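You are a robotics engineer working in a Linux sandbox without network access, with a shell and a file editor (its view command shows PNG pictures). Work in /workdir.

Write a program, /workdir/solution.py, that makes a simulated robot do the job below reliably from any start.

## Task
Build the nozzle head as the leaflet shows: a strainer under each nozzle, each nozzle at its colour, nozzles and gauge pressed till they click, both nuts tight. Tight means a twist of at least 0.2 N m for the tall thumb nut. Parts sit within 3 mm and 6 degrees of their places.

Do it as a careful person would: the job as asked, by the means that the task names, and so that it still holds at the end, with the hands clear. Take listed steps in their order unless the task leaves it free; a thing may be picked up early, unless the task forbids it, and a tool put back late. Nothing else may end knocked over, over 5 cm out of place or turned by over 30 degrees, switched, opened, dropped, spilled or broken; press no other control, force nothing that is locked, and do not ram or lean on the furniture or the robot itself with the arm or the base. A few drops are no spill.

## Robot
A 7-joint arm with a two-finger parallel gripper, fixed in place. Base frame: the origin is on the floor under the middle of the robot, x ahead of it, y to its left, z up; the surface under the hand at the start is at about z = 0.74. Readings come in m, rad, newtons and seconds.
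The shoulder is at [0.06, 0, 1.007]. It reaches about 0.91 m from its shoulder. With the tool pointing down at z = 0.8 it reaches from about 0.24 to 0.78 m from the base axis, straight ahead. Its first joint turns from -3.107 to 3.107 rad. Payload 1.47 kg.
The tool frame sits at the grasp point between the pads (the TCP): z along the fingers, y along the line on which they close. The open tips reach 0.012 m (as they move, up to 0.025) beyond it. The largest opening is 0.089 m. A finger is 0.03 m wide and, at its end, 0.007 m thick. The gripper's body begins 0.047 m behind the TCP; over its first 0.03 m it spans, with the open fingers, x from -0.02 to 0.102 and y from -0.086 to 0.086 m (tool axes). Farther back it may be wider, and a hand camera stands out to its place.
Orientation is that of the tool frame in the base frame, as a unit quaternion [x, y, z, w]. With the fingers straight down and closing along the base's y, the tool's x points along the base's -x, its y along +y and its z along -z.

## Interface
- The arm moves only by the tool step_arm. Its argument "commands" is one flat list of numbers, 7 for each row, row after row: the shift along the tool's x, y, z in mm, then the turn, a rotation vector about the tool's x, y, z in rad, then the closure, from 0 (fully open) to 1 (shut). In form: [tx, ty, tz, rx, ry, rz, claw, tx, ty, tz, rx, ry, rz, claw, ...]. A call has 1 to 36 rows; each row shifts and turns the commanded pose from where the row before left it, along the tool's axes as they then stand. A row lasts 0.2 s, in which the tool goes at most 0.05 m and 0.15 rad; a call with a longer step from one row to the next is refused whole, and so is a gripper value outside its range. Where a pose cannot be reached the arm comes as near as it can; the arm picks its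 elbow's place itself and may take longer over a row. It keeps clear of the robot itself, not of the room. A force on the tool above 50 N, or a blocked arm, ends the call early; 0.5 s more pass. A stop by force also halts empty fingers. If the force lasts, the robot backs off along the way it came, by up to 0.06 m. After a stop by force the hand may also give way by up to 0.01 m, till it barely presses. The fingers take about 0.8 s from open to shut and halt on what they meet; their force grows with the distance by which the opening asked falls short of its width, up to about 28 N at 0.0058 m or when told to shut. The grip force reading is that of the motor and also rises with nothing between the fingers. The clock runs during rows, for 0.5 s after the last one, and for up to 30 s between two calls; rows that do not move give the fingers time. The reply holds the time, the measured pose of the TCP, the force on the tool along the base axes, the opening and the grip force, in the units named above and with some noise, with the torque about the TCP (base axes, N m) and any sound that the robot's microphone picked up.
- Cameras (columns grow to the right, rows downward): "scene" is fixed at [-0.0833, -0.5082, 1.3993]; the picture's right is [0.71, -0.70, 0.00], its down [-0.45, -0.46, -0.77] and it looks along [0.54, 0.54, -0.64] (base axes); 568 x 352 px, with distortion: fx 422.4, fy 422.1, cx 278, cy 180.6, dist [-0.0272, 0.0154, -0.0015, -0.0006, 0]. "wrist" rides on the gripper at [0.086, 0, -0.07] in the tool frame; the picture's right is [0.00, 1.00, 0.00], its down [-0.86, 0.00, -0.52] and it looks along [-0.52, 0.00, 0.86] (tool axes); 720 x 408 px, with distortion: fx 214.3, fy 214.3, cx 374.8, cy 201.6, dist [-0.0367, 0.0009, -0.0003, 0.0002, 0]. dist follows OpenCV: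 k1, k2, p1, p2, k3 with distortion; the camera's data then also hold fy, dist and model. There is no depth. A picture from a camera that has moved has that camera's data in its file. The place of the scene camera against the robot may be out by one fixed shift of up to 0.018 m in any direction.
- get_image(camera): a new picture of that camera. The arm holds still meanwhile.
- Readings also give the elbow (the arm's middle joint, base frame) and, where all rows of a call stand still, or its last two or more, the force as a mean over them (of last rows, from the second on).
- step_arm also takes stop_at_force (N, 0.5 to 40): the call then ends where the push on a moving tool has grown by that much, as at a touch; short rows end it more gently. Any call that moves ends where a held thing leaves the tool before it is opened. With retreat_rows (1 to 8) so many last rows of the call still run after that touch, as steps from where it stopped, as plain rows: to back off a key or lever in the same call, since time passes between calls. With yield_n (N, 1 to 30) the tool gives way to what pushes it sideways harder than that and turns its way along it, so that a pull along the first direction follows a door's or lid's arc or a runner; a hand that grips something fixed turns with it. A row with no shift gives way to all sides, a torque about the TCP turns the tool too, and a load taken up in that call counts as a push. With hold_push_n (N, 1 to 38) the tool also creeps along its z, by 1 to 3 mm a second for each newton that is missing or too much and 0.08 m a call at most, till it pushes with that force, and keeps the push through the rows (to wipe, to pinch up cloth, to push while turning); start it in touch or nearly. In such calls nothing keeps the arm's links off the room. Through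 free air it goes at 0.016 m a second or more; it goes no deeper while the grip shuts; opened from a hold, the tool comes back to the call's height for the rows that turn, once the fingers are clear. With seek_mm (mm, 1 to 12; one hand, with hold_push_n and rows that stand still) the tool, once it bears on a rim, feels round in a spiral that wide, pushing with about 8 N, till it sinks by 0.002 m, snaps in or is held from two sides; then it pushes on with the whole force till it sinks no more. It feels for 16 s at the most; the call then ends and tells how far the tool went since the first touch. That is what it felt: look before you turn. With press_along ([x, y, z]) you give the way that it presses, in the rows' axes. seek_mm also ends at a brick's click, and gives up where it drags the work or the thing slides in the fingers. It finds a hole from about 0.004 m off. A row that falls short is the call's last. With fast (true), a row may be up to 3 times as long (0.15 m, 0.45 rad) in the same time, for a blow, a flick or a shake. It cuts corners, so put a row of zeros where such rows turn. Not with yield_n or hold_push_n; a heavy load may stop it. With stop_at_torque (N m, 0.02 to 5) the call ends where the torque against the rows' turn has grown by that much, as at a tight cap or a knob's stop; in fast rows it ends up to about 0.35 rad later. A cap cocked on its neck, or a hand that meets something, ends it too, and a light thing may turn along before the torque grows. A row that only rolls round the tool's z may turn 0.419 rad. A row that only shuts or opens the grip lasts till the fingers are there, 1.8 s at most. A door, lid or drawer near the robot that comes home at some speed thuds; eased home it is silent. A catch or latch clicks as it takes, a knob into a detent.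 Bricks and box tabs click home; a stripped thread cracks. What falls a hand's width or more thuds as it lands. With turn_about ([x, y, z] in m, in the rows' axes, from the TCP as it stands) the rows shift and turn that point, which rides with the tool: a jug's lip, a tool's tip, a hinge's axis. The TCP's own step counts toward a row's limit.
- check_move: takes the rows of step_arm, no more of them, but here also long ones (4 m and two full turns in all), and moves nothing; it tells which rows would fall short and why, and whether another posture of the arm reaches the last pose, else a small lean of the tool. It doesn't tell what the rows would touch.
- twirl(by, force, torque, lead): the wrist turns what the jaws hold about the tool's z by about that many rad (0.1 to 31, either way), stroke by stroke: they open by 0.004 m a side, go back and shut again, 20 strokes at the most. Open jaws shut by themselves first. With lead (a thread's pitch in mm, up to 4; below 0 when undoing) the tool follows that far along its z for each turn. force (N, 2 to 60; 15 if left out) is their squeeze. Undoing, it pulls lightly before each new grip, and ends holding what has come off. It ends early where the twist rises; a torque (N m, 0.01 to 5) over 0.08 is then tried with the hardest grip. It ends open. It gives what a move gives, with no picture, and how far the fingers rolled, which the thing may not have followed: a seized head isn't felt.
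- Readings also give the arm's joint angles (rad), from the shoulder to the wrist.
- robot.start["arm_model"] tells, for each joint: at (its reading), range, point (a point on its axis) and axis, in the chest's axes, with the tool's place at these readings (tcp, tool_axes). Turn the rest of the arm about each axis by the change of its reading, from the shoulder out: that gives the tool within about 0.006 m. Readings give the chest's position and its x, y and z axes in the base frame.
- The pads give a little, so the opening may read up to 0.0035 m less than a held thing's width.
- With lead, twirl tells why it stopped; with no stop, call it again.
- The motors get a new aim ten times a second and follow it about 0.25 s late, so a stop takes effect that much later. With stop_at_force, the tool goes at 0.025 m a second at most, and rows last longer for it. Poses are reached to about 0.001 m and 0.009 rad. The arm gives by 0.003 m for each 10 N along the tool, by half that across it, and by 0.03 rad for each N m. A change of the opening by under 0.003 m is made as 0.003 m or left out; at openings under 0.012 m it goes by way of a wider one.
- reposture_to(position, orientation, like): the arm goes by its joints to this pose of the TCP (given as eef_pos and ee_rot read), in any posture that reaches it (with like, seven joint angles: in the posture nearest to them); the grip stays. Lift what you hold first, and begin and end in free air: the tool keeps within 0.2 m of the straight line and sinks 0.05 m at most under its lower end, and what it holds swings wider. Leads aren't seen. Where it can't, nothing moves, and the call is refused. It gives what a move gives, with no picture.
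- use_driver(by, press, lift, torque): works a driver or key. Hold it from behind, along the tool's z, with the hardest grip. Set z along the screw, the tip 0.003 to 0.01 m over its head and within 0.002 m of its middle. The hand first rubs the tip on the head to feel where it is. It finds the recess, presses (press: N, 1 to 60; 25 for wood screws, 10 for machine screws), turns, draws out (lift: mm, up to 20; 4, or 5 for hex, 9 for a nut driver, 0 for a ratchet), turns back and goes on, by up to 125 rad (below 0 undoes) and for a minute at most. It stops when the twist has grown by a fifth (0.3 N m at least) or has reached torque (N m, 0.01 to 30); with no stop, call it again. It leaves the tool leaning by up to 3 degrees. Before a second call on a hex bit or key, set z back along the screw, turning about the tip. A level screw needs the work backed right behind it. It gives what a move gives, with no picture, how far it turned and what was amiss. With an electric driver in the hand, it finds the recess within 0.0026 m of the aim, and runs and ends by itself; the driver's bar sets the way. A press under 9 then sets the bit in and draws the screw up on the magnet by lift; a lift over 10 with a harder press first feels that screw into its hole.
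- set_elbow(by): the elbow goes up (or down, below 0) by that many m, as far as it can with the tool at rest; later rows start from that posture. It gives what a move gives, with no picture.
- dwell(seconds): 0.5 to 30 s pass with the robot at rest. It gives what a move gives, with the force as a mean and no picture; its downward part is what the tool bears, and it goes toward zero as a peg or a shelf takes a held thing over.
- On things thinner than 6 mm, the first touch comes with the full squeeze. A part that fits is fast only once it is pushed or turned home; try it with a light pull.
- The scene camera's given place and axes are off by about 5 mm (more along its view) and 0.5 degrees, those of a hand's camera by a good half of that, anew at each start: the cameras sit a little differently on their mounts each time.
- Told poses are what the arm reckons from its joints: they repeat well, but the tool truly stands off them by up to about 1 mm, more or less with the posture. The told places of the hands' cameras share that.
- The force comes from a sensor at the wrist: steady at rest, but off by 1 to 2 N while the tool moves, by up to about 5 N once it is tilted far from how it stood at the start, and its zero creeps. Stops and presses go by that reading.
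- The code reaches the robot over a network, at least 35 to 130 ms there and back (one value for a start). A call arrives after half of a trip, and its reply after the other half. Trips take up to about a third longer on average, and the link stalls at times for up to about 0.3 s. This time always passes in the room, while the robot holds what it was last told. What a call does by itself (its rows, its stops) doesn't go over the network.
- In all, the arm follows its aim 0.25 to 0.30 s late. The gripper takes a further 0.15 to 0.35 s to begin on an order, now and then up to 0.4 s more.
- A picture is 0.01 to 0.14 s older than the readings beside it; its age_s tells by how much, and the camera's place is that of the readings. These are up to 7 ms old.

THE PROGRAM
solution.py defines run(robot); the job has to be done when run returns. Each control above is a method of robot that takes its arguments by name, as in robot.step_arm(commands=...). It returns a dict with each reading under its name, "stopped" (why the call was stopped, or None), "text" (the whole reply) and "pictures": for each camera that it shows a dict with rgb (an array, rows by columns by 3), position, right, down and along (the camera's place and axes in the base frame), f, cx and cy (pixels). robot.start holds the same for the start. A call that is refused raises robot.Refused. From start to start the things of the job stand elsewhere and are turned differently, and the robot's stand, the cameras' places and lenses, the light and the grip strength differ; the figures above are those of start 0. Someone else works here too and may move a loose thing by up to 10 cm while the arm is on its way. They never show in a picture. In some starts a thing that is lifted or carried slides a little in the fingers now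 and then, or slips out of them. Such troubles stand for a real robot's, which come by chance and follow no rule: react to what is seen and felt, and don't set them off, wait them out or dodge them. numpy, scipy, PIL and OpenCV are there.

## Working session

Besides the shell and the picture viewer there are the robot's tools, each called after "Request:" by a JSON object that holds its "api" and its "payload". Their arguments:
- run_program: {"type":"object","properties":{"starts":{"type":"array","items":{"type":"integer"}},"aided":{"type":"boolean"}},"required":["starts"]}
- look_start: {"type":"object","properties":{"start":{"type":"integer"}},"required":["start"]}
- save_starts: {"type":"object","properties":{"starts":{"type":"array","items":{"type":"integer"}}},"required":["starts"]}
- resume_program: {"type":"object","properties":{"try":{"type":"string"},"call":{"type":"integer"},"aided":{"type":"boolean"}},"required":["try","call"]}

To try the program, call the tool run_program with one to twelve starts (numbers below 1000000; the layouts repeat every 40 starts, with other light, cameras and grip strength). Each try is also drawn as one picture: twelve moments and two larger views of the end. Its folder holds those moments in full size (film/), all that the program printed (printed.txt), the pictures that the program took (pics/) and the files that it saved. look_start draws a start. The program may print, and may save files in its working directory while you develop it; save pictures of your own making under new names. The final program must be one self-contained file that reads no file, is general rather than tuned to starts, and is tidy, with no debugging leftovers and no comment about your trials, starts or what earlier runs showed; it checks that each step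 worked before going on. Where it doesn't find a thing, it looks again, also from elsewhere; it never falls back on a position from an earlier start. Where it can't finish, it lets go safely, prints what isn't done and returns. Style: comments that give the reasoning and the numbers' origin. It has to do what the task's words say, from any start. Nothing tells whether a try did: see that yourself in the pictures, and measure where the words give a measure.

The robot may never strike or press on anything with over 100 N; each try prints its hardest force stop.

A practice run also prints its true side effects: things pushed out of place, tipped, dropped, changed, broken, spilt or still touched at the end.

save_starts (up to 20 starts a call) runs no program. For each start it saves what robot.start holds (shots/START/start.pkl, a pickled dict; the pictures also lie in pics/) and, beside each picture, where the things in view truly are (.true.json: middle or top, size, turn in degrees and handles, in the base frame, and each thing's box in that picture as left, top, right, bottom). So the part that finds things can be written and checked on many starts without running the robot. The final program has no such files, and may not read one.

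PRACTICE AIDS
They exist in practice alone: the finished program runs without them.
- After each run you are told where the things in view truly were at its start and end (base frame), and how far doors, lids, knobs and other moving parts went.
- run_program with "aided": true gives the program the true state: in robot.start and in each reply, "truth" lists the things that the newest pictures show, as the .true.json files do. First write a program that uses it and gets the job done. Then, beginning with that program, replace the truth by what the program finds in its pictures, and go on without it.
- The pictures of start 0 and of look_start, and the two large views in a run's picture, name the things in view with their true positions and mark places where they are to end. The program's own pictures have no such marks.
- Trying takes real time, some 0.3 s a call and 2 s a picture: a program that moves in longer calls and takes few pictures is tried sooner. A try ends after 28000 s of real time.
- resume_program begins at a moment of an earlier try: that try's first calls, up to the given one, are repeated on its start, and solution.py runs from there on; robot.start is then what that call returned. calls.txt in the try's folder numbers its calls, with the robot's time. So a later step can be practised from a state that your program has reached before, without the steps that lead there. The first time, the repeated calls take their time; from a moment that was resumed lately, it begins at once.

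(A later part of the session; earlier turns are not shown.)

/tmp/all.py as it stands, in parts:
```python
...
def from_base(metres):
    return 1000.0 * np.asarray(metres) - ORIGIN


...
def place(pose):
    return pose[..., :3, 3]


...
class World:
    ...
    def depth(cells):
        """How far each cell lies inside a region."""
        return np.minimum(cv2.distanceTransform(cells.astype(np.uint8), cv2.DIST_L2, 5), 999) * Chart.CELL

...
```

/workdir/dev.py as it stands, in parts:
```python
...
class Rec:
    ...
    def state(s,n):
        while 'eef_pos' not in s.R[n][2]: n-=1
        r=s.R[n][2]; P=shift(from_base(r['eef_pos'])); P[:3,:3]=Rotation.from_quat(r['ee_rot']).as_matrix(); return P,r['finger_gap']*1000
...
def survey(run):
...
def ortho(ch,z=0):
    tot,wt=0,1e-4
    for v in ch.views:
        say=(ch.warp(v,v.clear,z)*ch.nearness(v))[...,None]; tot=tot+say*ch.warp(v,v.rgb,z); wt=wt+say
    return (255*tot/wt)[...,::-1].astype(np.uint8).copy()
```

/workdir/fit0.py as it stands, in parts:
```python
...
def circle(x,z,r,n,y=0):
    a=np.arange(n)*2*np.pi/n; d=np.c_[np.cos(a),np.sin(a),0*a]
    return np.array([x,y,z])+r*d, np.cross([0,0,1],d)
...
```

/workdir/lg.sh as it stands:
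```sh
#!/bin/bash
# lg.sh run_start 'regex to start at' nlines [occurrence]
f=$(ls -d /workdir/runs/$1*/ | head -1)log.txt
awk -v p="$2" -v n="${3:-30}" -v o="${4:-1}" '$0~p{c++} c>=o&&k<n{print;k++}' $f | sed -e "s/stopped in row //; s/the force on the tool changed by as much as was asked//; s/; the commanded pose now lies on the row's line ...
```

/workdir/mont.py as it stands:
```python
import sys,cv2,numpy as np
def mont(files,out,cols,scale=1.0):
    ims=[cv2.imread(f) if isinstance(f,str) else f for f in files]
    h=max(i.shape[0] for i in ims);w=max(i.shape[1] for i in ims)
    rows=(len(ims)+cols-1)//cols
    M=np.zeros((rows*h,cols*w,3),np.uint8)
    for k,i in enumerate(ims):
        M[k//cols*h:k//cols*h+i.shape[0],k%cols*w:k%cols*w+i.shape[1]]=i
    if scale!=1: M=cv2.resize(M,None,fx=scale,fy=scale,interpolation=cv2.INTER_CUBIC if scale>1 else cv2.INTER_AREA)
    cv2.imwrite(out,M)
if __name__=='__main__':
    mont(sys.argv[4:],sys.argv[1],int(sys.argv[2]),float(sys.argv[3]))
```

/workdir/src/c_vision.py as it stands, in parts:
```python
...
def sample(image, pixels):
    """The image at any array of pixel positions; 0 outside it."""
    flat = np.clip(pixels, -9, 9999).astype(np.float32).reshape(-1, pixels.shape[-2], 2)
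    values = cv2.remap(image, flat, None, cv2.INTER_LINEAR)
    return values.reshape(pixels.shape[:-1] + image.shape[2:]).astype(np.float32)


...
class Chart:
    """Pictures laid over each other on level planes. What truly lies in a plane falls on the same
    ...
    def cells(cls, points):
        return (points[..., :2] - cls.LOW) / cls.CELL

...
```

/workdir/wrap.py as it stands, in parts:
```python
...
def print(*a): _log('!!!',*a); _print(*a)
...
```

```bash
cd /workdir && cp -r src src_v3 && for s in 3 5 7 35 36; do echo "=== $s"; grep -nE '=====|!!!' runs/024_start$s/log.txt | cut -c1-110 | tr -s ' ' | paste -sd'|' | cut -c1-2200; done
```

```text
=== 3
14:[ 46 59s] ===== strainer -54.0|29:[ 64 120s] ===== strainer -18.0|41:[ 82 146s] ===== strainer 18.0|57:[104 187s] ===== strainer 54.0|71:[128 224s] ===== red nozzle -18.0|79:[147 266s] ===== red nozzle -18.0|93:[170 300s] ===== green nozzle -54.0|102:[187 331s] ===== green nozzle -54.0|116:[211 365s] ===== blue nozzle 18.0|125:[228 396s] ===== blue nozzle 18.0|139:[251 430s] ===== yellow nozzle 54.0|146:[268 460s] ===== yellow nozzle 54.0|161:[291 501s] ===== keeper plate 0.0|171:[368 594s] !!! Trying again: a move was cut short.|173:[370 597s] ===== keeper plate 0.0
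=== 5
15:[ 61 73s] ===== strainer -54.0|46:[ 96 180s] !!! Trying again: the strainer does not show on its seat.|48:[ 97 182s] ===== strainer -54.0|131:[207 461s] !!! Trying again: the strainer does not show on its seat.|133:[208 462s] ===== strainer -54.0|191:[323 750s] !!! Trying again: the strainer does not go onto its seat.|194:[329 761s] ===== strainer -54.0|203:[346 804s] !!! Trying again: the strainer does not go onto its seat.|207:[352 815s] ===== strainer -54.0|218:[370 870s] !!! Trying again: the strainer does not go onto its seat.|222:[376 883s] ===== strainer -54.0|231:[391 920s] !!! Trying again: the strainer does not go onto its seat.|235:[397 932s] ===== strainer -54.0|241:[410 951s] !!! Trying again: a move was cut short.|243:[411 952s] ===== strainer -54.0|262:[446 1040s] !!! Trying again: the strainer cannot be reached.|264:[447 1048s] ===== strainer -54.0|276:[465 1103s] !!! Trying again: the fingers missed the strainer.|279:[466 1104s] ===== strainer -54.0|287:[470 1108s] !!! Trying again: the strainer cannot be reached.|289:[471 1117s] ===== strainer -54.0|304:[487 1166s] !!! Trying again: the strainer cannot be reached.|306:[488 1175s] ===== strainer -54.0|318:[501 1210s] !!! Trying again: the strainer cannot be reached.|319:[501 1210s] !!! Giving up: too many tries have failed.|321:[504 1221s] !!! Not fitted: strainer, strainer, strainer, strainer, red nozzle, green nozzle, blue nozzle
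=== 7
14:[ 49 61s] ===== strainer -54.0|30:[ 69 125s] ===== strainer -18.0|42:[ 89 153s] ===== strainer 18.0|52:[108 190s] ===== strainer 18.0|66:[129 221s] ===== strainer 54.0|81:[153 278s] ===== red nozzle -18.0|90:[173 313s] ===== red nozzle -18.0|105:[197 351s] ===== green nozzle -54.0|112:[215 383s] ===== green nozzle -54.0|127:[239 418s] ===== blue nozzle 18.0|142:[262 459s] ===== yellow nozzle 54.0|150:[280 492s] ===== yellow nozzle 54.0|166:[312 538s] ===== keeper plate 0.0|184:[342 597s] ===== thumb nut -94.0|189:[353 613s] !!! Trying again: the fingers missed the thumb nut.|191:[354 615s] ===== thumb nut -94.0|198:[367 648s] ===== thumb nut -94.0|204:[378 664s] !!! Trying again: the thumb nut has slipped.|206:[379 665s] ===== thumb nut -94.0|213:[396 696s] ===== thumb nut -94.0|219:[410 716s] !!! Trying again: a move was cut short.|221:[411 717s] ===== thumb nut -94.0|231:[425 757s] ===== thumb nut -94.0|238:[438 782s] ===== thumb nut -94.0|245:[447 799s] ===== thumb nut -94.0|252:[458 822s] ===== thumb nut -94.0|259:[467 840s] ===== thumb nut -94.0|265:[477 859s] ===== thumb nut -94.0|272:[486 879s] !!! Giving up: too many tries have failed.|274:[488 883s] !!! Not fitted: thumb nut, thumb nut, gauge.
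=== 35
14:[ 47 64s] ===== strainer -54.0|27:[ 68 127s] ===== strainer -18.0|41:[ 87 161s] ===== strainer 18.0|57:[114 207s] ===== strainer 54.0|73:[135 247s] ===== red nozzle -18.0|80:[154 284s] ===== red nozzle -18.0|95:[178 326s] ===== green nozzle -54.0|102:[195 359s] ===== green nozzle -54.0|116:[219 394s] ===== blue nozzle 18.0|123:[234 425s] !!! Trying again: a move was cut short.|125:[235 427s] ===== blue nozzle 18.0|144:[267 485s] ===== yellow nozzle 54.0|151:[280 509s] !!! Trying again: a move was cut short.|154:[281 511s] ===== yellow nozzle 54.0|184:[378 693s] !!! Giving up: the yellow nozzle is nowhere to be seen.|186:[380 709s] !!! Not fitted: yellow nozzle, keeper plate, thumb nut, thumb nut, gauge.
=== 36
14:[ 47 58s] ===== strainer -54.0|30:[ 68 126s] ===== strainer -18.0|45:[ 87 160s] ===== strainer 18.0|59:[108 196s] ===== strainer 54.0|76:[131 238s] ===== red nozzle -18.0|84:[153 279s] ===== red nozzle -18.0|92:[171 314s] ===== red nozzle -18.0|106:[195 351s] ===== green nozzle -54.0|113:[213 383s] ===== green nozzle -54.0|127:[236 420s] ===== blue nozzle 18.0|133:[248 446s] !!! Trying again: the fingers missed the blue nozzle.|135:[250 448s] ===== blue nozzle 18.0|141:[260 474s] ===== blue nozzle 18.0|149:[278 506s] ===== blue nozzle 18.0|164:[303 551s] ===== yellow nozzle 54.0|172:[320 584s] ===== yellow nozzle 54.0|186:[344 621s] ===== keeper plate 0.0|204:[445 752s] ===== thumb nut -94.0|220:[471 956s] ===== thumb nut 94.0|253:[502 1256s] !!! Trying again: the thumb nut does not show on its seat.|255:[503 1258s] ===== thumb nut 94.0|327:[663 1652s] !!! Giving up: the thumb nut is nowhere to be seen.|329:[665 1659s] !!! Not fitted: thumb nut, gauge.
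```

```bash
cd /workdir && ./lg.sh 024_start5 '.' 75
```

```text
[ 21 18s] sightings leaflet [(0.3, 685, 146, 132)]
[ 21 18s] sightings bar [(0.33, 418, 165, 36)]
[ 33 45s] calib 0.49 [0.5 3. 6.4]
[ 33 45s] labels None
[ 47 62s] labels ['yellow', 'green', 'red', 'blue']
[ 47 62s] recognise leaflet f0 0.47 at [681. 149. 132.] tilt 27 err [-22. 3.3 -1.4] ttilt 0 dyaw -0.3
[ 61 73s] sightings keeper plate [(0.78, 476, -196, 16), (0.31, 462, -228, 16), (0.29, 490, -162, 16)]
[ 61 73s] sightings red nozzle [(0.69, 324, 587, 11)]
[ 61 73s] sightings green nozzle [(0.77, 396, 295, 11)]
[ 61 73s] sightings blue nozzle [(0.71, 319, 334, 11)]
[ 61 73s] sightings yellow nozzle [(0.75, 234, 478, 11), (0.45, 268, 21, 11), (0.44, 340, -108, 11), (0.34, 219, 125, 11)]
[ 61 73s] sightings thumb nut [(0.83, 261, 26, 13), (0.81, 351, -110, 13), (0.35, 234, 142, 13), (0.27, 216, 173, 13)]
[ 61 73s] sightings gauge [(0.65, 363, -42, 20), (0.33, 796, -370, 20), (0.25, 793, -416, 20), (0.24, 841, -158, 20), (0.22, 811, -280, 20)]
[ 61 73s] sightings strainer [(0.59, 323, 244, 13), (0.58, 313, 404, 13), (0.47, 565, 382, 13), (0.43, 539, 531, 13), (0.29, 246, 158, 6), (0.28, 802, -344, 21), (0.23, 790, -
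[ 61 73s] ===== strainer -54.0
[ 67 110s] recognise strainer f0 0.62 at [323. 244. 13.] tilt 0 err [ 0.5 -0.6 0. ] ttilt 0
[ 67 110s] refresh
[ 67 110s] plan_fitting 2.9 (0, 0)
[ 70 116s] follow strainer 0.66 moved [0. 0.2 0. ] at [323. 245. 13.] tilt 0 err [ 0.5 -0.4 0. ] ttilt 0
[ 77 126s] follow bar 0.13 moved [0.3 0.2 0. ] at [415. 168. 36.] tilt 0 err [36.9 2.8 0.5] ttilt 0 dyaw -0.2
[ 83 135s] recognise bar f0 0.37 at [414. 167. 36.] tilt 0 err [36.4 1.6 0.5] ttilt 0 dyaw -0.2
[ 83 135s] refresh
[ 86 140s] stop5 | row 7: [] z 112.8 gap 12.1 F [ 0. -0. 0.]
[ 86 140s] touch above 38.2
[ 87 156s] step_arm {'hold_push_n': 6, 'seek_mm': 4} | row 3: it sank and bears again, or is held from two sides [] z 98.2 gap 12.1 F [-0. -0. 1.]
[ 88 164s] step_arm {'hold_push_n': 6, 'seek_mm': 4} | row 3: it sank and bears again, or is held from two sides [] z 90.0 gap 12.1 F [-0. 0. -0.]
[ 89 172s] step_arm {'hold_push_n': 6, 'seek_mm': 4} | row 3: it sank and bears again, or is held from two sides [] z 81.5 gap 12.1 F [-0. -0. 0.]
[ 89 172s] after seek above 6.9
[ 89 172s] let go
[ 92 174s] follow bar 0.33 moved [0.1 0.6 0. ] at [414. 167. 36.] tilt 0 err [36.5 2.2 0.5] ttilt 0 dyaw -0.1
[ 92 174s] follow strainer 0.18 moved [-0.5 3.8 0. ] at [485. 178. 47.] tilt 0 err [12.6 20.3 -8. ] ttilt 0
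[ 92 174s] follow strainer 0.19 moved [-2. 5. 0.] at [483. 180. 51.] tilt 0 err [11.1 21.5 -4. ] ttilt 0
[ 92 174s] follow strainer 0.20 moved [-3.5 6.2 0. ] at [482. 181. 55.] tilt 0 err [ 9.6 22.8 0. ] ttilt 0
[ 92 174s] follow strainer 0.07 moved [ 1.8 -2. 0. ] at [487. 173. 59.] tilt 0 err [14.8 14.5 4. ] ttilt 0
[ 94 178s] follow bar 0.23 moved [-0.5 0.5 0. ] at [414. 168. 36.] tilt 0 err [35.9 2.8 0.5] ttilt 0 dyaw -0.3
[ 94 178s] follow strainer 0.07 moved [-3.2 -3.8 0. ] at [482. 171. 47.] tilt 0 err [ 9.8 12.8 -8. ] ttilt 0
[ 94 178s] follow strainer 0.08 moved [-1.2 -1.8 0. ] at [484. 173. 51.] tilt 0 err [11.8 14.8 -4. ] ttilt 0
[ 94 178s] follow strainer 0.06 moved [1.2 0.8 0. ] at [486. 175. 55.] tilt 0 err [14.3 17.3 0. ] ttilt 0
[ 94 178s] follow strainer 0.31 moved [-0.8 -4.5 0. ] at [484. 170. 59.] tilt 0 err [12.3 12. 4. ] ttilt 0
[ 96 180s] follow bar 0.28 moved [0.4 0.2 0. ] at [415. 167. 36.] tilt 0 err [36.9 2.5 0.5] ttilt 0 dyaw -0.0
[ 96 180s] follow strainer 0.14 moved [ 2. -3.8 0. ] at [487. 171. 47.] tilt 0 err [15.1 12.8 -8. ] ttilt 0
[ 96 180s] follow strainer 0.14 moved [-5. 5. 0.] at [480. 180. 51.] tilt 0 err [ 8.1 21.5 -4. ] ttilt 0
[ 96 180s] follow strainer 0.15 moved [-0.5 2.2 0. ] at [485. 177. 55.] tilt 0 err [12.6 18.8 0. ] ttilt 0
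[ 96 180s] follow strainer 0.16 moved [ 1.2 -1.2 0. ] at [486. 173. 59.] tilt 0 err [14.3 15.3 4. ] ttilt 0
[ 96 180s] height_on_seat strainer None
[ 96 180s] !!! Trying again: the strainer does not show on its seat.
[ 96 180s] recover
[ 97 182s] ===== strainer -54.0
[ 98 182s] follow bar 0.35 moved [0.3 0. 0. ] at [415. 167. 36.] tilt 0 err [36.8 2.3 0.5] ttilt 0 dyaw -0.0
[ 98 182s] follow strainer 0.10 moved [ 1.8 -4.2 0. ] at [487. 170. 47.] tilt 0 err [15.1 12.4 -8. ] ttilt 0
[ 98 182s] follow strainer 0.10 moved [ 3.2 -6.5 0. ] at [489. 168. 51.] tilt 0 err [16.6 10.1 -4. ] ttilt 0
[ 98 182s] follow strainer 0.20 moved [-2.2 6.8 0. ] at [483. 181. 55.] tilt 0 err [11.1 23.4 0. ] ttilt 0
[ 98 182s] follow strainer 0.21 moved [-0.8 3.8 0. ] at [485. 178. 59.] tilt 0 err [12.6 20.4 4. ] ttilt 0
[100 186s] follow bar 0.24 moved [-0.7 0.5 0. ] at [414. 168. 36.] tilt 0 err [36. 2.8 0.5] ttilt 0 dyaw -0.4
[100 186s] follow strainer 0.25 moved [-5.8 -2.2 0. ] at [480. 172. 47.] tilt 0 err [ 7.6 14.4 -8. ] ttilt 0
[100 186s] follow strainer 0.25 moved [-3.8 0.8 0. ] at [482. 175. 51.] tilt 0 err [ 9.6 17.4 -4. ] ttilt 0
[100 186s] follow strainer 0.25 moved [-1.8 4. 0. ] at [484. 179. 55.] tilt 0 err [11.6 20.6 0. ] ttilt 0
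[100 186s] follow strainer 0.31 moved [-1. -4.5 0. ] at [484. 170. 59.] tilt 0 err [12.4 12.1 4. ] ttilt 0
[102 189s] follow bar 0.37 moved [-0.5 0.3 0. ] at [414. 168. 36.] tilt 0 err [36.3 2.5 0.5] ttilt 0 dyaw -0.1
[102 189s] follow strainer 0.15 moved [ 1.8 -2.5 0. ] at [487. 172. 47.] tilt 0 err [14.6 14.3 -8. ] ttilt 0
[102 189s] follow strainer 0.15 moved [-1.5 -1.2 0. ] at [483. 174. 51.] tilt 0 err [11.4 15.6 -4. ] ttilt 0
[102 189s] follow strainer 0.14 moved [-4.8 -0.8 0. ] at [480. 174. 55.] tilt 0 err [ 8.1 16.1 0. ] ttilt 0
[102 189s] follow strainer 0.07 moved [1.8 0. 0. ] at [487. 175. 59.] tilt 0 err [14.6 16.8 4. ] ttilt 0
[102 189s] height_on_seat strainer None
[107 195s] recognise strainer f0 0.31 at [480. 171. 6.] tilt 90 err [ 7.9 12.7 -49.2] ttilt 0 dyaw -178.7
[107 195s] recognise strainer f16 0.26 at [491. 165. 26.] tilt 90 err [ 19.1 6.5 -29.4] ttilt 0 dyaw 168.7
[107 195s] recognise strainer f44 0.24 at [489. 167. 56.] tilt 90 err [16.9 8.8 1. ] ttilt 0 dyaw 89.9
[107 195s] sightings strainer [(0.48, 566, 369, 21), (0.33, 214, 133, 21), (0.32, 225, 140, 6), (0.26, 194, 320, 6), (0.26, 562, 409, 6), (0.25, 197, -330, 6), (0.24, 202, -31
[112 221s] recognise strainer f0 0.30 at [566. 375. 21.] tilt 0 err [ 2.2 -8.1 8. ] ttilt 0
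[117 229s] recognise strainer f0 0.23 at [211. 136. 6.] tilt 90 err [-261.5 -22.3 -49.2] ttilt 0 dyaw 7.0
[117 229s] recognise strainer f16 0.11 at [217. 138. 15.] tilt 90 err [-254.9 -20.2 -40.4] ttilt 0 dyaw 7.0
[117 229s] recognise strainer f44 0.13 at [227. 134. 51.] tilt 90 err [-245.3 -24.1 -4.2] ttilt 0 dyaw 0.7
[121 237s] recognise strainer f0 0.29 at [236. 138. 6.] tilt 90 err [-236.2 -20.2 -49.2] ttilt 0 dyaw 88.8
[121 237s] recognise strainer f16 0.25 at [231. 145. 22.] tilt 90 err [-240.8 -12.5 -33.4] ttilt 0 dyaw 178.8
[121 237s] recognise strainer f44 0.15 at [235. 135. 43.] tilt 90 err [-236.9 -23.1 -12.5] ttilt 0 dyaw 138.5
```

```bash
cd /workdir && grep -hE 'calib|sightings bar|sightings leaflet' runs/024_start*/log.txt | cut -c1-120; for s in 5 3 7 35 36 20 26 27 33 39 28 11; do echo $s $(grep -hE 'follow bar' runs/024_start$s/log.txt | awk '{for(i=1;i<=NF;i++) if($i=="bar") printf "%s ", $(i+1)}'); done | cut -c1-260
```

```text
[ 21    16s] sightings leaflet [(0.68, 694, 106, 132)]
[ 21    16s] sightings bar [(0.32, 404, 67, 36), (0.19, 427, 76, 36)]
[ 33    42s] calib 0.80 [-1.3  0.9 -5.5]
[ 22    22s] sightings leaflet [(0.78, 499, 479, 132)]
[ 22    22s] sightings bar [(0.56, 329, 417, 36)]
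[ 35    50s] calib 0.84 [-1.7  4.2 -0.5]
[ 22    21s] sightings leaflet [(0.32, 594, 180, 132)]
[ 22    21s] sightings bar [(0.41, 349, 161, 36), (0.22, 370, 173, 36), (0.18, 395, 187, 36)]
[ 32    42s] calib 0.86 [ 0.7  0.  -4.9]
[ 21    19s] sightings leaflet [(0.56, 540, 595, 132)]
[ 21    19s] sightings bar [(0.58, 388, 429, 36)]
[ 35    47s] calib 0.79 [-0.1  2.1 -0.7]
[ 21    19s] sightings leaflet [(0.63, 401, 651, 132)]
[ 21    19s] sightings bar [(0.73, 185, 452, 36)]
[ 35    49s] calib 0.77 [-1.6  2.  -0.9]
[ 22    19s] sightings leaflet [(0.4, 605, 134, 132)]
[ 22    19s] sightings bar [(0.44, 352, 125, 36), (0.26, 337, 160, 36), (0.16, 382, 60, 36)]
[ 34    45s] calib 0.66 [0.4 4.  0.4]
[310   526s] sightings bar []
[343   564s] sightings bar []
[ 20    16s] sightings leaflet [(0.57, 695, 86, 132), (0.29, 679, 196, 132)]
[ 20    16s] sightings bar [(0.53, 385, 85, 36), (0.41, 421, 84, 36), (0.17, 365, 86, 36)]
[ 32    42s] calib 0.79 [ 2.6 -2.7 -1.5]
[ 22    21s] sightings leaflet [(0.46, 563, 148, 132)]
[ 22    21s] sightings bar [(0.33, 309, 42, 36), (0.15, 259, 46, 36)]
[ 34    47s] calib 0.75 [-0.5 -0.8  4.2]
[ 21    20s] sightings leaflet [(0.53, 671, 124, 132), (0.28, 680, 234, 132)]
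[ 21    20s] sightings bar [(0.54, 439, 150, 36), (0.38, 461, 121, 36), (0.26, 426, 169, 36)]
[ 33    47s] calib 0.64 [-0.5  2.4 -1.7]
[363   649s] sightings bar []
[400   688s] sightings bar []
[433   725s] sightings bar [(0.17, 449, 158, 36)]
[ 22    20s] sightings leaflet [(0.53, 625, 33, 132)]
[ 22    20s] sightings bar [(0.36, 381, 37, 36), (0.17, 373, 1, 36), (0.15, 364, -35, 36)]
[ 34    44s] calib 0.75 [-0.  -2.4  1.3]
[ 21    18s] sightings leaflet [(0.3, 685, 146, 132)]
[ 21    18s] sightings bar [(0.33, 418, 165, 36)]
[ 33    45s] calib 0.49 [0.5 3.  6.4]
[ 22    20s] sightings leaflet [(0.61, 662, 200, 132), (0.21, 659, 309, 132)]
[ 22    20s] sightings bar [(0.29, 398, 136, 36), (0.24, 425, 161, 36)]
[ 34    47s] calib 0.77 [-2.9  3.  -4.8]
5 0.13 0.33 0.23 0.28 0.35 0.24 0.37 0.32 0.27 0.36 0.40 0.34 0.12 0.37 0.37 0.35 0.34 0.40
3 0.70 0.68 0.73 0.72 0.74 0.70 0.50 0.58 0.66 0.66 0.58 0.59 0.69 0.73 0.78 0.76 0.00
7 0.71 0.65 0.79 0.75 0.75 0.71 0.73 0.62 0.82 0.79 0.55 0.55 0.56 0.50 0.03 0.03 0.00 0.15
35 0.60 0.62 0.64 0.67 0.78 0.66 0.82 0.73 0.71 0.70 0.61 0.57 0.54 0.16
36 0.66 0.61 0.66 0.64 0.77 0.59 0.69 0.57 0.80 0.80 0.60 0.60 0.64 0.79 0.79 0.79 0.00 0.80 0.35 0.62 0.75 0.05 0.05 0.08 0.14 0.14 0.00
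20 0.67 0.63 0.71 0.66 0.78 0.66 0.75 0.66 0.41 0.48 0.44 0.47 0.67 0.66 0.08 0.08 0.00 0.15 0.63 0.61 0.51 0.53 0.55 0.29
26 0.84 0.69 0.81 0.73 0.50 0.43 0.67 0.67 0.70 0.70 0.25 0.51 0.26 0.27 0.77 0.76 0.00 0.17 0.64 0.31 0.52 0.65 0.22 0.22
27 0.70 0.63 0.84 0.69 0.64 0.51 0.65 0.62 0.66 0.59 0.59 0.58 0.59 0.59 0.73 0.71 0.00 0.15 0.73 0.42 0.47 0.60 0.57 0.37
33 0.75 0.70 0.79 0.71 0.38 0.53 0.71 0.67 0.69 0.71 0.52 0.55 0.47 0.51 0.11 0.11 0.00 0.34 0.28 0.41 0.72 0.68 0.74 0.28
39 0.73 0.69 0.80 0.74 0.64 0.66 0.51 0.46 0.67 0.65 0.55 0.57 0.60 0.42 0.68 0.72 0.00 0.15 0.66 0.68 0.29 0.57 0.62 0.40 0.21 0.43
28 0.63 0.64 0.80 0.82 0.62 0.64 0.76 0.66 0.31 0.64 0.56 0.45 0.75 0.75 0.61 0.73 0.00 0.79 0.57 0.38 0.20 0.72 0.63 0.55
11 0.78 0.77 0.73 0.75 0.83 0.71 0.70 0.60 0.65 0.63 0.65 0.70 0.27 0.36 0.83 0.73 0.00 0.18 0.61 0.32 0.41 0.77 0.56 0.23
```

```bash
cd /workdir && ./lg.sh 024_start7 '===== thumb nut' 95
```

```text
[342 597s] ===== thumb nut -94.0
[347 604s] recognise thumb nut f0 0.74 at [ 434. -146. 13.] tilt 0 err [ 0.1 -0.5 0. ] ttilt 0
[347 604s] refresh
[347 604s] plan_fitting 4.1 (0, 0)
[350 608s] follow thumb nut 0.65 moved [-0.8 1.8 0. ] at [ 433. -144. 13.] tilt 0 err [-0.6 1.2 0. ] ttilt 0
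[353 613s] !!! Trying again: the fingers missed the thumb nut.
[353 613s] recover
[354 615s] ===== thumb nut -94.0
[358 619s] recognise thumb nut f0 0.00 at [ 405. -144. 13.] tilt 0 err [-83.3 49. 0. ] ttilt 0
[358 619s] sightings thumb nut [(0.69, 488, -193, 13), (0.37, 597, -95, 12), (0.28, 646, -214, 12)]
[363 635s] recognise thumb nut f0 0.81 at [ 488. -193. 13.] tilt 0 err [0.3 0.2 0. ] ttilt 0
[363 635s] refresh
[363 635s] plan_fitting 4.1 (0, 0)
[363 635s] SHOVE thumb nut
[367 648s] ===== thumb nut -94.0
[371 651s] recognise thumb nut f0 0.78 at [ 500. -143. 13.] tilt 0 err [-0.4 -0.3 0. ] ttilt 0
[371 651s] refresh
[371 651s] plan_fitting 4.2 (0, 0)
[374 657s] follow thumb nut 0.81 moved [-0.5 -0.2 0. ] at [ 499. -144. 13.] tilt 0 err [-0.9 -0.6 0. ] ttilt 0
[378 664s] step_arm {} | row 4: the held thing left the tool [] z 92.4 gap 0.0 F [ 0. -0. 1.]
[378 664s] !!! Trying again: the thumb nut has slipped.
[378 664s] recover
[379 665s] ===== thumb nut -94.0
[383 669s] recognise thumb nut f0 0.72 at [ 498. -147. 12.] tilt 73 err [0.6 0.4 0. ] ttilt 74 dyaw 104.8
[383 669s] refresh
[383 669s] plan_fitting inf None
[383 669s] plan_staging 3.0 (32, -41)
[386 679s] follow thumb nut 0.62 moved [-1. -0.2 0. ] at [ 497. -147. 12.] tilt 73 err [-0.4 0.1 0. ] ttilt 74 dyaw 106.7
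[394 693s] let go
[396 696s] ===== thumb nut -94.0
[402 704s] recognise thumb nut f0 0.59 at [ 519. -171. 13.] tilt 0 err [-0.2 -0.3 0. ] ttilt 0
[402 704s] refresh
[402 704s] plan_fitting 4.1 (0, 0)
[405 708s] follow thumb nut 0.63 moved [ 0.2 -0.2 0. ] at [ 519. -172. 13.] tilt 0 err [ 0.1 -0.5 0. ] ttilt 0
[410 716s] reposture_to {} | the held thing left the tool [] z 127.8 gap 0.0 F [1. 4. 4.]
[410 716s] !!! Trying again: a move was cut short.
[410 716s] recover
[411 717s] ===== thumb nut -94.0
[416 723s] recognise thumb nut f0 0.00 at [512. -24. 12.] tilt 73 err [16.2 35. -1. ] ttilt 0 dyaw 95.2
[416 723s] sightings thumb nut [(0.75, 599, -42, 13), (0.35, 502, 251, 13)]
[421 741s] recognise thumb nut f0 0.71 at [599. -42. 13.] tilt 180 err [-1. -0.1 0. ] ttilt 180
[421 741s] recognise thumb nut f16 0.38 at [602. -44. 22.] tilt 180 err [ 2.1 -2.2 8.8] ttilt 180
[421 741s] recognise thumb nut f44 0.39 at [616. -57. 49.] tilt 73 err [ 16.2 -15.4 35.8] ttilt 180 dyaw 2.3
[421 741s] refresh
[421 741s] plan_fitting inf None
[421 741s] plan_staging inf None
[421 741s] SHOVE thumb nut
[425 757s] ===== thumb nut -94.0
[431 764s] recognise thumb nut f0 0.66 at [552. -41. 13.] tilt 180
[431 764s] refresh
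[431 764s] recognise thumb nut f0 0.79 at [496. -59. 13.] tilt 0
[431 764s] plan_fitting inf None
[431 764s] plan_staging inf None
[431 764s] SHOVE thumb nut
[438 782s] ===== thumb nut -94.0
[443 789s] recognise thumb nut f0 0.73 at [528. -1. 13.] tilt 180 err [-0.7 -0.6 0. ] ttilt 180
[443 789s] refresh
[443 789s] plan_fitting inf None
[443 789s] plan_staging inf None
[443 789s] SHOVE thumb nut
[446 798s] stop5 | row 10: [] z 27.5 gap 0.0 F [-0. -1. 1.]
[447 799s] ===== thumb nut -94.0
[453 806s] recognise thumb nut f0 0.80 at [547. -18. 13.] tilt 180
[453 806s] refresh
[453 806s] recognise thumb nut f0 0.65 at [496. -60. 13.] tilt 0
[453 806s] plan_fitting inf None
[453 806s] plan_staging inf None
[453 806s] SHOVE thumb nut
[458 822s] ===== thumb nut -94.0
[463 828s] recognise thumb nut f0 0.79 at [506. 6. 13.] tilt 180 err [-0.4 0.2 0. ] ttilt 180
[463 828s] refresh
[463 828s] recognise thumb nut f0 0.73 at [496. -59. 13.] tilt 0 err [-0.5 -0.4 0. ] ttilt 0
[463 828s] plan_fitting inf None
[463 828s] plan_staging inf None
[463 828s] SHOVE thumb nut
[467 840s] ===== thumb nut -94.0
[473 848s] recognise thumb nut f0 0.67 at [552. -6. 13.] tilt 180
[473 848s] refresh
[473 848s] plan_fitting inf None
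[473 848s] plan_staging inf None
[473 848s] SHOVE thumb nut
[477 859s] ===== thumb nut -94.0
[482 865s] recognise thumb nut f0 0.73 at [518. 27. 13.] tilt 180 err [-0.6 0.5 0. ] ttilt 180
[482 865s] refresh
[482 865s] recognise thumb nut f0 0.77 at [495. -59. 13.] tilt 0 err [-0.8 0.1 0. ] ttilt 0
[482 865s] plan_fitting inf None
[482 865s] plan_staging inf None
[482 865s] SHOVE thumb nut
[486 879s] !!! Giving up: too many tries have failed.
[486 879s] recover
[488 883s] !!! Not fitted: thumb nut, thumb nut, gauge.
```

```bash
cd /workdir && ./lg.sh 024_start3 '===== keeper' 32; echo; ./lg.sh 024_start35 '===== blue' 42
```

```text
[291 501s] ===== keeper plate 0.0
[295 507s] recognise keeper plate f0 0.78 at [ 471. -163. 16.] tilt 0 err [-0.3 0.6 0. ] ttilt 0 dyaw 179.6
[295 507s] refresh
[295 507s] plan_fitting 3.2 (0, 0)
[298 510s] follow keeper plate 0.72 moved [0.1 0.1 0. ] at [ 471. -163. 16.] tilt 0 err [-0.1 0.7 0. ] ttilt 0 dyaw 179.7
[305 520s] follow bar 0.00 moved [0. 0. 0.] at [351. 129. 36.] tilt 0 err [ 0.4 -0.8 0.5] ttilt 0 dyaw 0.2
[310 526s] recognise bar f0 0.15 at [351. 129. 36.] tilt 0 err [ 0.1 -0.8 0.5] ttilt 0 dyaw 0.2
[310 526s] sightings bar []
[343 564s] sightings bar []
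[368 594s] reposture_to {} | the held thing left the tool ['heard: thud'] z 219.8 gap 8.8 F [ 1. 10. -3.]
[368 594s] !!! Trying again: a move was cut short.
[368 594s] recover
[370 597s] ===== keeper plate 0.0
[370 597s] Traceback (most recent call last):
 File "solution.py", line 1821, in run
 try: _run(_Proxy(robot))
 ~~~~^^^^^^^^^^^^^^^
 File "solution.py", line 1749, in run
 job.build()
 ~~~~~~~~~^^
 File "solution.py", line 1739, in build
 self.attempt(self.fit_next)
 ~~~~~~~~~~~~^^^^^^^^^^^^^^^
 File "solution.py", line 1724, in attempt
 if step(*arguments):
 ~~~~^^^^^^^^^^^^
 File "solution.py", line 1733, in fit_next
 return self.fit(next(part for part in self.world.parts if not part.fitted))
 ~~~~~~~~^^^^^^^^^^^^^^^^^^^^^^^^^^^^^^^^^^^^^^^^^^^^^^^^^^^^^^^^^^^^
 File "solution.py", line 1796, in w
 r=f(*a,**k)
 File "solution.py", line 1689, in fit

[219 394s] ===== blue nozzle 18.0
[224 401s] recognise blue nozzle f0 0.71 at [227. 176. 11.] tilt 97 err [0.6 1. 0.1] ttilt 98 dyaw -1.3
[224 401s] refresh
[224 401s] plan_fitting inf None
[224 401s] plan_staging 7.3 (26, -56)
[228 414s] follow blue nozzle 0.74 moved [-0.8 -0.8 0. ] at [226. 175. 11.] tilt 97 err [-0.1 0.2 0.1] ttilt 98 dyaw 2.3
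[234 425s] reposture_to {} | the held thing left the tool [] z 83.5 gap 0.0 F [0. 0. 0.]
[234 425s] !!! Trying again: a move was cut short.
[234 425s] recover
[235 427s] ===== blue nozzle 18.0
[239 432s] recognise blue nozzle f0 0.00 at [259. 207. 11.] tilt 97 err [-88. -27.3 -9.9] ttilt 0 dyaw -88.2
[239 432s] sightings blue nozzle [(0.68, 356, 233, 11), (0.39, 423, -402, 11), (0.39, 259, -402, 11), (0.38, 443, -446, 11), (0.36, 396, -401, 11), (0.36, 327, -399, 11), (0.3
[243 442s] recognise blue nozzle f0 0.59 at [346. 235. 21.] tilt 0 err [-0.7 0.5 -0.5] ttilt 0
[243 442s] refresh
[243 442s] plan_fitting 2.0 (0, 0)
[246 446s] follow blue nozzle 0.61 moved [0. 0.5 0. ] at [346. 235. 21.] tilt 0 err [-0.7 1. -0.5] ttilt 0
[253 456s] follow bar 0.54 moved [ 0.2 -0.4 0. ] at [312. 44. 36.] tilt 0 err [0.3 0.6 0.5] ttilt 0 dyaw -0.1
[253 456s] follow strainer 0.48 moved [-0.5 -0.2 0. ] at [311. 43. 47.] tilt 0 err [-0.2 0.4 0. ] ttilt 0
[253 456s] height_on_seat strainer 0
[255 458s] follow bar 0.16 moved [0.1 0.1 0. ] at [312. 44. 36.] tilt 0 err [0.4 0.8 0.5] ttilt 0 dyaw -0.1
[259 462s] recognise bar f0 0.74 at [312. 44. 36.] tilt 0 err [-0.2 0.6 0.5] ttilt 0 dyaw -0.0
[259 462s] refresh
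[263 472s] stop3 | row 11: [] z 84.1 gap 20.2 F [ 0. 0. -0.]
[263 472s] touch above 10.2
[264 478s] step_arm {'hold_push_n': 6, 'seek_mm': 4} | row 3: it sank and bears again, or is held from two sides [] z 79.0 gap 20.2 F [ 0. -1. 2.]
[264 478s] after seek above 5.1
[265 481s] step_arm {'hold_push_n': 23} | None ['heard: snap'] z 74.6 gap 20.2 F [-10. -1. 24.]
[265 481s] let go
[267 485s] ===== yellow nozzle 54.0
[271 491s] recognise yellow nozzle f0 0.72 at [242. 333. 11.] tilt 97 err [-0.1 0.4 0.1] ttilt 98 dyaw -0.4
[271 491s] refresh
[271 491s] plan_fitting inf None
[271 491s] plan_staging 3.7 (-58, 31)
[275 502s] follow yellow nozzle 0.68 moved [-0.3 0.5 0. ] at [242. 334. 11.] tilt 97 err [-0.4 0.9 0.1] ttilt 98 dyaw 0.6
[280 509s] reposture_to {} | the held thing left the tool [] z 79.2 gap 0.0 F [0. 0. 0.]
[280 509s] !!! Trying again: a move was cut short.
[280 509s] recover
[281 511s] step_arm {} | None ['heard: thud, thud, thud'] z 149.5 gap 0.0 F [0. 0. 0.]
[281 511s] ===== yellow nozzle 54.0
[287 518s] recognise yellow nozzle f0 0.01 at [223. 310. 11.] tilt 97 err [586.5 341. 740.1] ttilt 98 dyaw 7.9
[287 518s] sightings yellow nozzle []
[287 518s] sightings yellow nozzle [(0.32, 277, 72, 27)]
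```

```bash
cd /workdir && ./lg.sh 024_start36 '===== keeper' 70
```

```text
[344 621s] ===== keeper plate 0.0
[348 626s] recognise keeper plate f0 0.69 at [ 530. -159. 16.] tilt 0 err [ 0.9 -0.4 0. ] ttilt 0 dyaw 0.0
[348 626s] refresh
[348 626s] plan_fitting 3.2 (0, 0)
[351 630s] follow keeper plate 0.60 moved [-0.4 0.2 0. ] at [ 530. -159. 16.] tilt 0 err [ 0.5 -0.2 0. ] ttilt 0 dyaw -0.1
[358 642s] follow bar 0.00 moved [0. 0. 0.] at [440. 152. 36.] tilt 0 err [ 0.2 -0.8 0.5] ttilt 0 dyaw 0.1
[363 649s] recognise bar f0 0.11 at [441. 153. 36.] tilt 0 err [ 0.6 -0.3 0.5] ttilt 0 dyaw 0.1
[363 649s] sightings bar []
[400 688s] sightings bar []
[433 725s] sightings bar [(0.17, 449, 158, 36)]
[439 739s] recognise bar f0 0.69 at [440. 152. 36.] tilt 0 err [-0.4 -0.8 0.5] ttilt 0 dyaw 0.1
[439 739s] refresh
[442 748s] touch above 0.6
[442 748s] after seek above 0.6
[442 748s] let go
[445 752s] follow bar 0.80 moved [0.6 0.2 0. ] at [440. 152. 36.] tilt 0 err [ 0.2 -0.7 0.5] ttilt 0 dyaw 0.1
[445 752s] follow keeper plate 0.60 moved [-0.2 -0.6 0. ] at [450. 138. 52.] tilt 0 err [ 0.1 -1. 0. ] ttilt 0 dyaw -179.9
[445 752s] height_on_seat keeper plate 0
[445 752s] ===== thumb nut -94.0
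[450 757s] recognise thumb nut f0 0.82 at [442. -24. 13.] tilt 0 err [ 0.5 -0.7 0. ] ttilt 0
[450 757s] refresh
[450 757s] plan_fitting 1.9 (0, 0)
[453 761s] follow thumb nut 0.80 moved [ 0. -0.2 0. ] at [442. -24. 13.] tilt 0 err [ 0.5 -0.9 0. ] ttilt 0
[461 774s] follow bar 0.35 moved [-0.3 0. 0. ] at [440. 152. 36.] tilt 0 err [-0.1 -0.6 0.5] ttilt 0 dyaw 0.0
[463 779s] stop3 | row 8: [] z 112.4 gap 25.5 F [0. 0. 0.]
[463 779s] touch above 14.8
[464 797s] step_arm {'hold_push_n': 6, 'seek_mm': 4} | None [] z 103.7 gap 25.5 F [-2. -0. 9.]
[464 797s] after seek above 6.1
[465 863s] twirl {} | None [] z 100.2 gap 38.8 F [ 0. -0. 1.] 20.001 7 j7 1.9
[467 926s] twirl {} | None [] z 98.2 gap 38.8 F [0. 0. 1.] 16.581 6 j7 2.7
[469 955s] twirl {} | the twist at the wrist rose to the torque asked for [] z 101.1 gap 38.8 F [0. 0. 1.] 2.443 3 j7 2.0
[471 956s] follow bar 0.62 moved [-3.5 -3.1 0. ] at [436. 149. 36.] tilt 0 err [ 0.4 -1.7 0.5] ttilt 0 dyaw 0.4
[471 956s] follow thumb nut 0.68 moved [-0.5 0.5 0. ] at [499. 58. 69.] tilt 0 err [-0.4 -0.9 0. ] ttilt 0
[471 956s] height_on_seat thumb nut 0
[471 956s] ===== thumb nut 94.0
[475 961s] recognise thumb nut f0 0.80 at [ 301. -114. 13.] tilt 0 err [0.6 0. 0. ] ttilt 0
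[475 961s] refresh
[475 961s] plan_fitting 2.8 (0, 0)
[478 965s] follow thumb nut 0.68 moved [ 0. -0.2 0. ] at [ 301. -114. 13.] tilt 0 err [ 0.6 -0.2 0. ] ttilt 0
[485 977s] follow bar 0.75 moved [0.2 0.8 0. ] at [437. 150. 36.] tilt 0 err [ 0.7 -0.9 0.5] ttilt 0 dyaw 0.4
[487 982s] stop3 | row 9: [] z 112.4 gap 25.5 F [ 0. 0. -0.]
[487 982s] touch above 14.8
[488 1000s] step_arm {'hold_push_n': 6, 'seek_mm': 4} | None [] z 104.1 gap 25.5 F [ 6. -11. 8.]
[488 1000s] after seek above 6.5
[489 1066s] twirl {} | None [] z 100.7 gap 38.8 F [0. 1. 1.] 20.001 7 j7 2.1
[491 1129s] twirl {} | None [] z 97.5 gap 38.8 F [0. 0. 1.] 16.232 6 j7 2.7
[493 1205s] twirl {} | None [] z 99.2 gap 39.1 F [-0. 0. 0.] 7.47 8 j7 1.1
[495 1247s] twirl {} | the twist at the wrist rose to the torque asked for [] z 101.9 gap 39.5 F [-0. 1. 0.] 3.543 5 j7 -2.4
[497 1249s] follow bar 0.05 moved [ 2.5 -1.5 0. ] at [439. 149. 36.] tilt 0 err [ 8.1 -12.4 0.5] ttilt 0 dyaw 0.1
[497 1249s] follow thumb nut 0.20 moved [ 7. -3.8 0. ] at [400. 210. 69.] tilt 0 err [ 12.2 -14.1 0. ] ttilt 0
[497 1249s] follow thumb nut 0.21 moved [ 5.2 -3. 0. ] at [398. 211. 73.] tilt 0 err [ 10.4 -13.4 4. ] ttilt 0
[497 1249s] follow thumb nut 0.22 moved [ 3.8 -2.5 0. ] at [397. 211. 77.] tilt 0 err [ 8.9 -12.9 8. ] ttilt 0
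[497 1249s] follow thumb nut 0.23 moved [ 1.5 -1.5 0. ] at [395. 212. 81.] tilt 0 err [ 6.7 -11.9 12. ] ttilt 0
[497 1249s] follow thumb nut 0.24 moved [-0.5 -0.8 0. ] at [393. 213. 85.] tilt 0 err [ 4.7 -11.1 16. ] ttilt 0
[500 1254s] follow bar 0.05 moved [ 2.3 -1.2 0. ] at [439. 149. 36.] tilt 0 err [ 7.9 -12.1 0.5] ttilt 0 dyaw 0.0
[500 1254s] follow thumb nut 0.57 moved [-6.2 7.2 0. ] at [387. 221. 69.] tilt 0 err [-1.1 -3.1 0. ] ttilt 0
[500 1254s] follow thumb nut 0.33 moved [-5.8 7.2 0. ] at [387. 221. 73.] tilt 0 err [-0.6 -3.1 4. ] ttilt 0
[500 1254s] follow thumb nut 0.18 moved [-3.8 3.5 0. ] at [389. 217. 77.] tilt 0 err [ 1.4 -6.9 8. ] ttilt 0
[500 1254s] follow thumb nut 0.19 moved [-2.5 6.8 0. ] at [391. 220. 81.] tilt 0 err [ 2.7 -3.6 12. ] ttilt 0
[500 1254s] follow thumb nut 0.19 moved [-1. 7.2 0. ] at [392. 221. 85.] tilt 0 err [ 4.2 -3.1 16. ] ttilt 0
[502 1256s] follow bar 0.08 moved [2. 0.9 0. ] at [439. 151. 36.] tilt 0 err [ 7.7 -10.1 0.5] ttilt 0 dyaw 0.4
[502 1256s] follow thumb nut 0.45 moved [-3.2 7.2 0. ] at [390. 221. 69.] tilt 0 err [ 1.9 -3.1 0. ] ttilt 0
[502 1256s] follow thumb nut 0.64 moved [-2. 7.2 0. ] at [391. 221. 73.] tilt 0 err [ 3.2 -3.1 4. ] ttilt 0
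[502 1256s] follow thumb nut 0.60 moved [0.5 5.5 0. ] at [394. 219. 77.] tilt 0 err [ 5.7 -4.9 8. ] ttilt 0
[502 1256s] follow thumb nut 0.55 moved [3.5 3. 0. ] at [397. 217. 81.] tilt 0 err [ 8.7 -7.4 12. ] ttilt 0
[502 1256s] follow thumb nut 0.51 moved [6.5 0. 0. ] at [400. 214. 85.] tilt 0 err [ 11.7 -10.4 16. ] ttilt 0
[502 1256s] height_on_seat thumb nut None
[502 1256s] !!! Trying again: the thumb nut does not show on its seat.
[502 1256s] recover
[503 1258s] ===== thumb nut 94.0
```

```bash
cd /workdir && export OMP_NUM_THREADS=1 OPENBLAS_NUM_THREADS=1 && cat > t50.py <<'EOF'
from dev import *
r,w,ch=survey('024_start35')
im=ortho(ch)
for n in range(268,282):
    P,g=r.state(n); print(n,r.R[n][0],place(P).round(0),'lean',round(np.degrees(np.arctan2(-P[2,0],-P[2,2]))),round(g,1), r.R[n][2].get('t'))
    c=Chart.cells(place(P)); cv2.circle(im,tuple(int(k) for k in c),2,(0,0,255),-1)
cs,_=cv2.findContours(w.table.astype(np.uint8),cv2.RETR_EXTERNAL,cv2.CHAIN_APPROX_NONE); cv2.drawContours(im,cs,-1,(0,255,0),1)
cv2.circle(im,tuple(int(k) for k in Chart.cells(np.zeros(3))),28,(255,0,0),1)
cv2.imwrite('o.png',cv2.resize(im[60:,40:],None,fx=1.3,fy=1.3))
EOF
python t50.py
```

```text
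268 reposture_to [247. 340.  99.] lean 15 32.0 487.6
269 get_image [247. 340.  99.] lean 15 32.0 None
270 reposture_to [249. 329.  99.] lean 15 32.0 490.9
271 get_image [249. 329.  99.] lean 15 32.0 None
272 step_arm [249. 329.  99.] lean 15 34.9 498.1
273 reposture_to [241. 319. 230.] lean 0 34.9 499.8
274 reposture_to [233. 343.  80.] lean -58 34.9 501.7
275 get_image [233. 343.  80.] lean -58 34.9 None
276 step_arm [233. 343.  64.] lean -58 34.9 503.4
277 step_arm [233. 343.  30.] lean -58 34.9 505.9
278 step_arm [233. 343.  30.] lean -58 20.2 507.1
279 step_arm [233. 342.  79.] lean -58 16.6 508.5
280 reposture_to [233. 343.  79.] lean -58 0.0 509.2
281 step_arm [233. 343. 150.] lean -58 0.0 510.9
```

View /workdir/o.png

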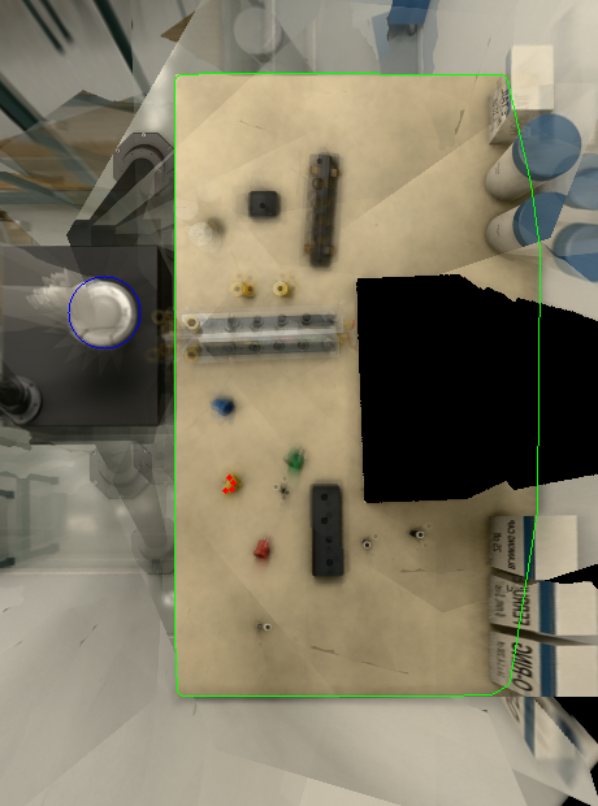

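```bash
cd /workdir && export OMP_NUM_THREADS=1 OPENBLAS_NUM_THREADS=1 && cat > t51.py <<'EOF'
from dev import *
import sys
for run in sys.argv[1:]:
    r,w,ch=survey(run); D=w.depth(w.table)
    out=[]
    for t in r.T:
        if any(k in t['name'] for k in ('nozzle','nut','gauge','strainer')) and 'block' not in t['name']:
            out.append((int(sample(D,Chart.cells(from_base(t['centre'])[None,None]))[0,0]),t['name'][:6]))
    print(run,sorted(out)[:5])
    pickle.dump((w.table,w.worktop,w.to_wall,w.bare),open(f'/tmp/table_{run}.pkl','wb'))
EOF
(python t51.py 024_start{3,5,7,11,20,26} & python t51.py 024_start{27,28,33,35,36,39}; wait) ; grep -H 'left the tool' runs/02[234]*/log.txt | cut -c6-130
```

```text
024_start27 [(46, 'yellow'), (86, 'blue n'), (108, 'green '), (120, 'test g'), (166, 'tall t')]
024_start28 [(66, 'test g'), (121, 'tall t'), (156, 'blue n'), (183, 'tall t'), (184, 'yellow')]
024_start33 [(88, 'test g'), (90, 'yellow'), (107, 'tall t'), (142, 'thimbl'), (159, 'blue n')]
024_start35 [(72, 'test g'), (93, 'blue n'), (109, 'yellow'), (137, 'thimbl'), (140, 'tall t')]
024_start36 [(77, 'yellow'), (80, 'tall t'), (159, 'blue n'), (164, 'test g'), (165, 'green ')]
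024_start39 [(53, 'yellow'), (101, 'red no'), (113, 'blue n'), (126, 'tall t'), (150, 'test g')]
024_start3 [(52, 'red no'), (64, 'tall t'), (77, 'test g'), (147, 'green '), (211, 'blue n')]
024_start5 [(52, 'yellow'), (82, 'tall t'), (131, 'thimbl'), (137, 'blue n'), (142, 'red no')]
024_start7 [(86, 'test g'), (92, 'blue n'), (127, 'red no'), (152, 'yellow'), (173, 'green ')]
024_start11 [(50, 'tall t'), (71, 'test g'), (131, 'red no'), (137, 'yellow'), (172, 'tall t')]
024_start20 [(62, 'yellow'), (74, 'test g'), (83, 'tall t'), (84, 'tall t'), (96, 'green ')]
024_start26 [(75, 'green '), (78, 'tall t'), (85, 'test g'), (122, 'yellow'), (163, 'blue n')]
022_start26/log.txt:[236   427s]     reposture_to {} | the held thing left the tool [] z 79.5 gap 0.0 F [-0. -0.  2.] 
022_start33/log.txt:[ 80   136s]     step_arm {} | row 4: the held thing left the tool [] z 89.5 gap 0.0 F [-0. -0.  0.] 
022_start35/log.txt:[384   842s]     step_arm {} | row 4: the held thing left the tool [] z 91.5 gap 0.0 F [ 0.  0. -0.] 
022_start39/log.txt:[138   249s]     step_arm {} | row 4: the held thing left the tool [] z 80.1 gap 0.0 F [ 2. -4. -1.] 
022_start39/log.txt:[267   471s]     step_arm {} | row 4: the held thing left the tool [] z 79.2 gap 0.0 F [ 2. -4. -0.] 
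024_start26/log.txt:[359   637s]     step_arm {} | row 4: the held thing left the tool [] z 91.2 gap 0.0 F [ 0.  1. -1.]
024_start28/log.txt:[339   625s]     step_arm {} | row 4: the held thing left the tool [] z 81.7 gap 0.0 F [-0. -0. -0.]
024_start3/log.txt:[368   594s]     reposture_to {} | the held thing left the tool ['heard: thud'] z 219.8 gap 8.8 F [ 1. 10.
024_start35/log.txt:[234   425s]     reposture_to {} | the held thing left the tool [] z 83.5 gap 0.0 F [0. 0. 0.]
024_start35/log.txt:[280   509s]     reposture_to {} | the held thing left the tool [] z 79.2 gap 0.0 F [0. 0. 0.]
024_start5/log.txt:[410   951s]     reposture_to {} | the held thing left the tool [] z 134.3 gap 0.0 F [-0.  0. -0.]
024_start5/log.txt:[466  1104s]     step_arm {} | row 3: the held thing left the tool [] z 106.4 gap 0.0 F [-0.  0. -0.]
024_start7/log.txt:[378   664s]     step_arm {} | row 4: the held thing left the tool [] z 92.4 gap 0.0 F [ 0. -0.  1.]
024_start7/log.txt:[410   716s]     reposture_to {} | the held thing left the tool [] z 127.8 gap 0.0 F [1. 4. 4.]
```

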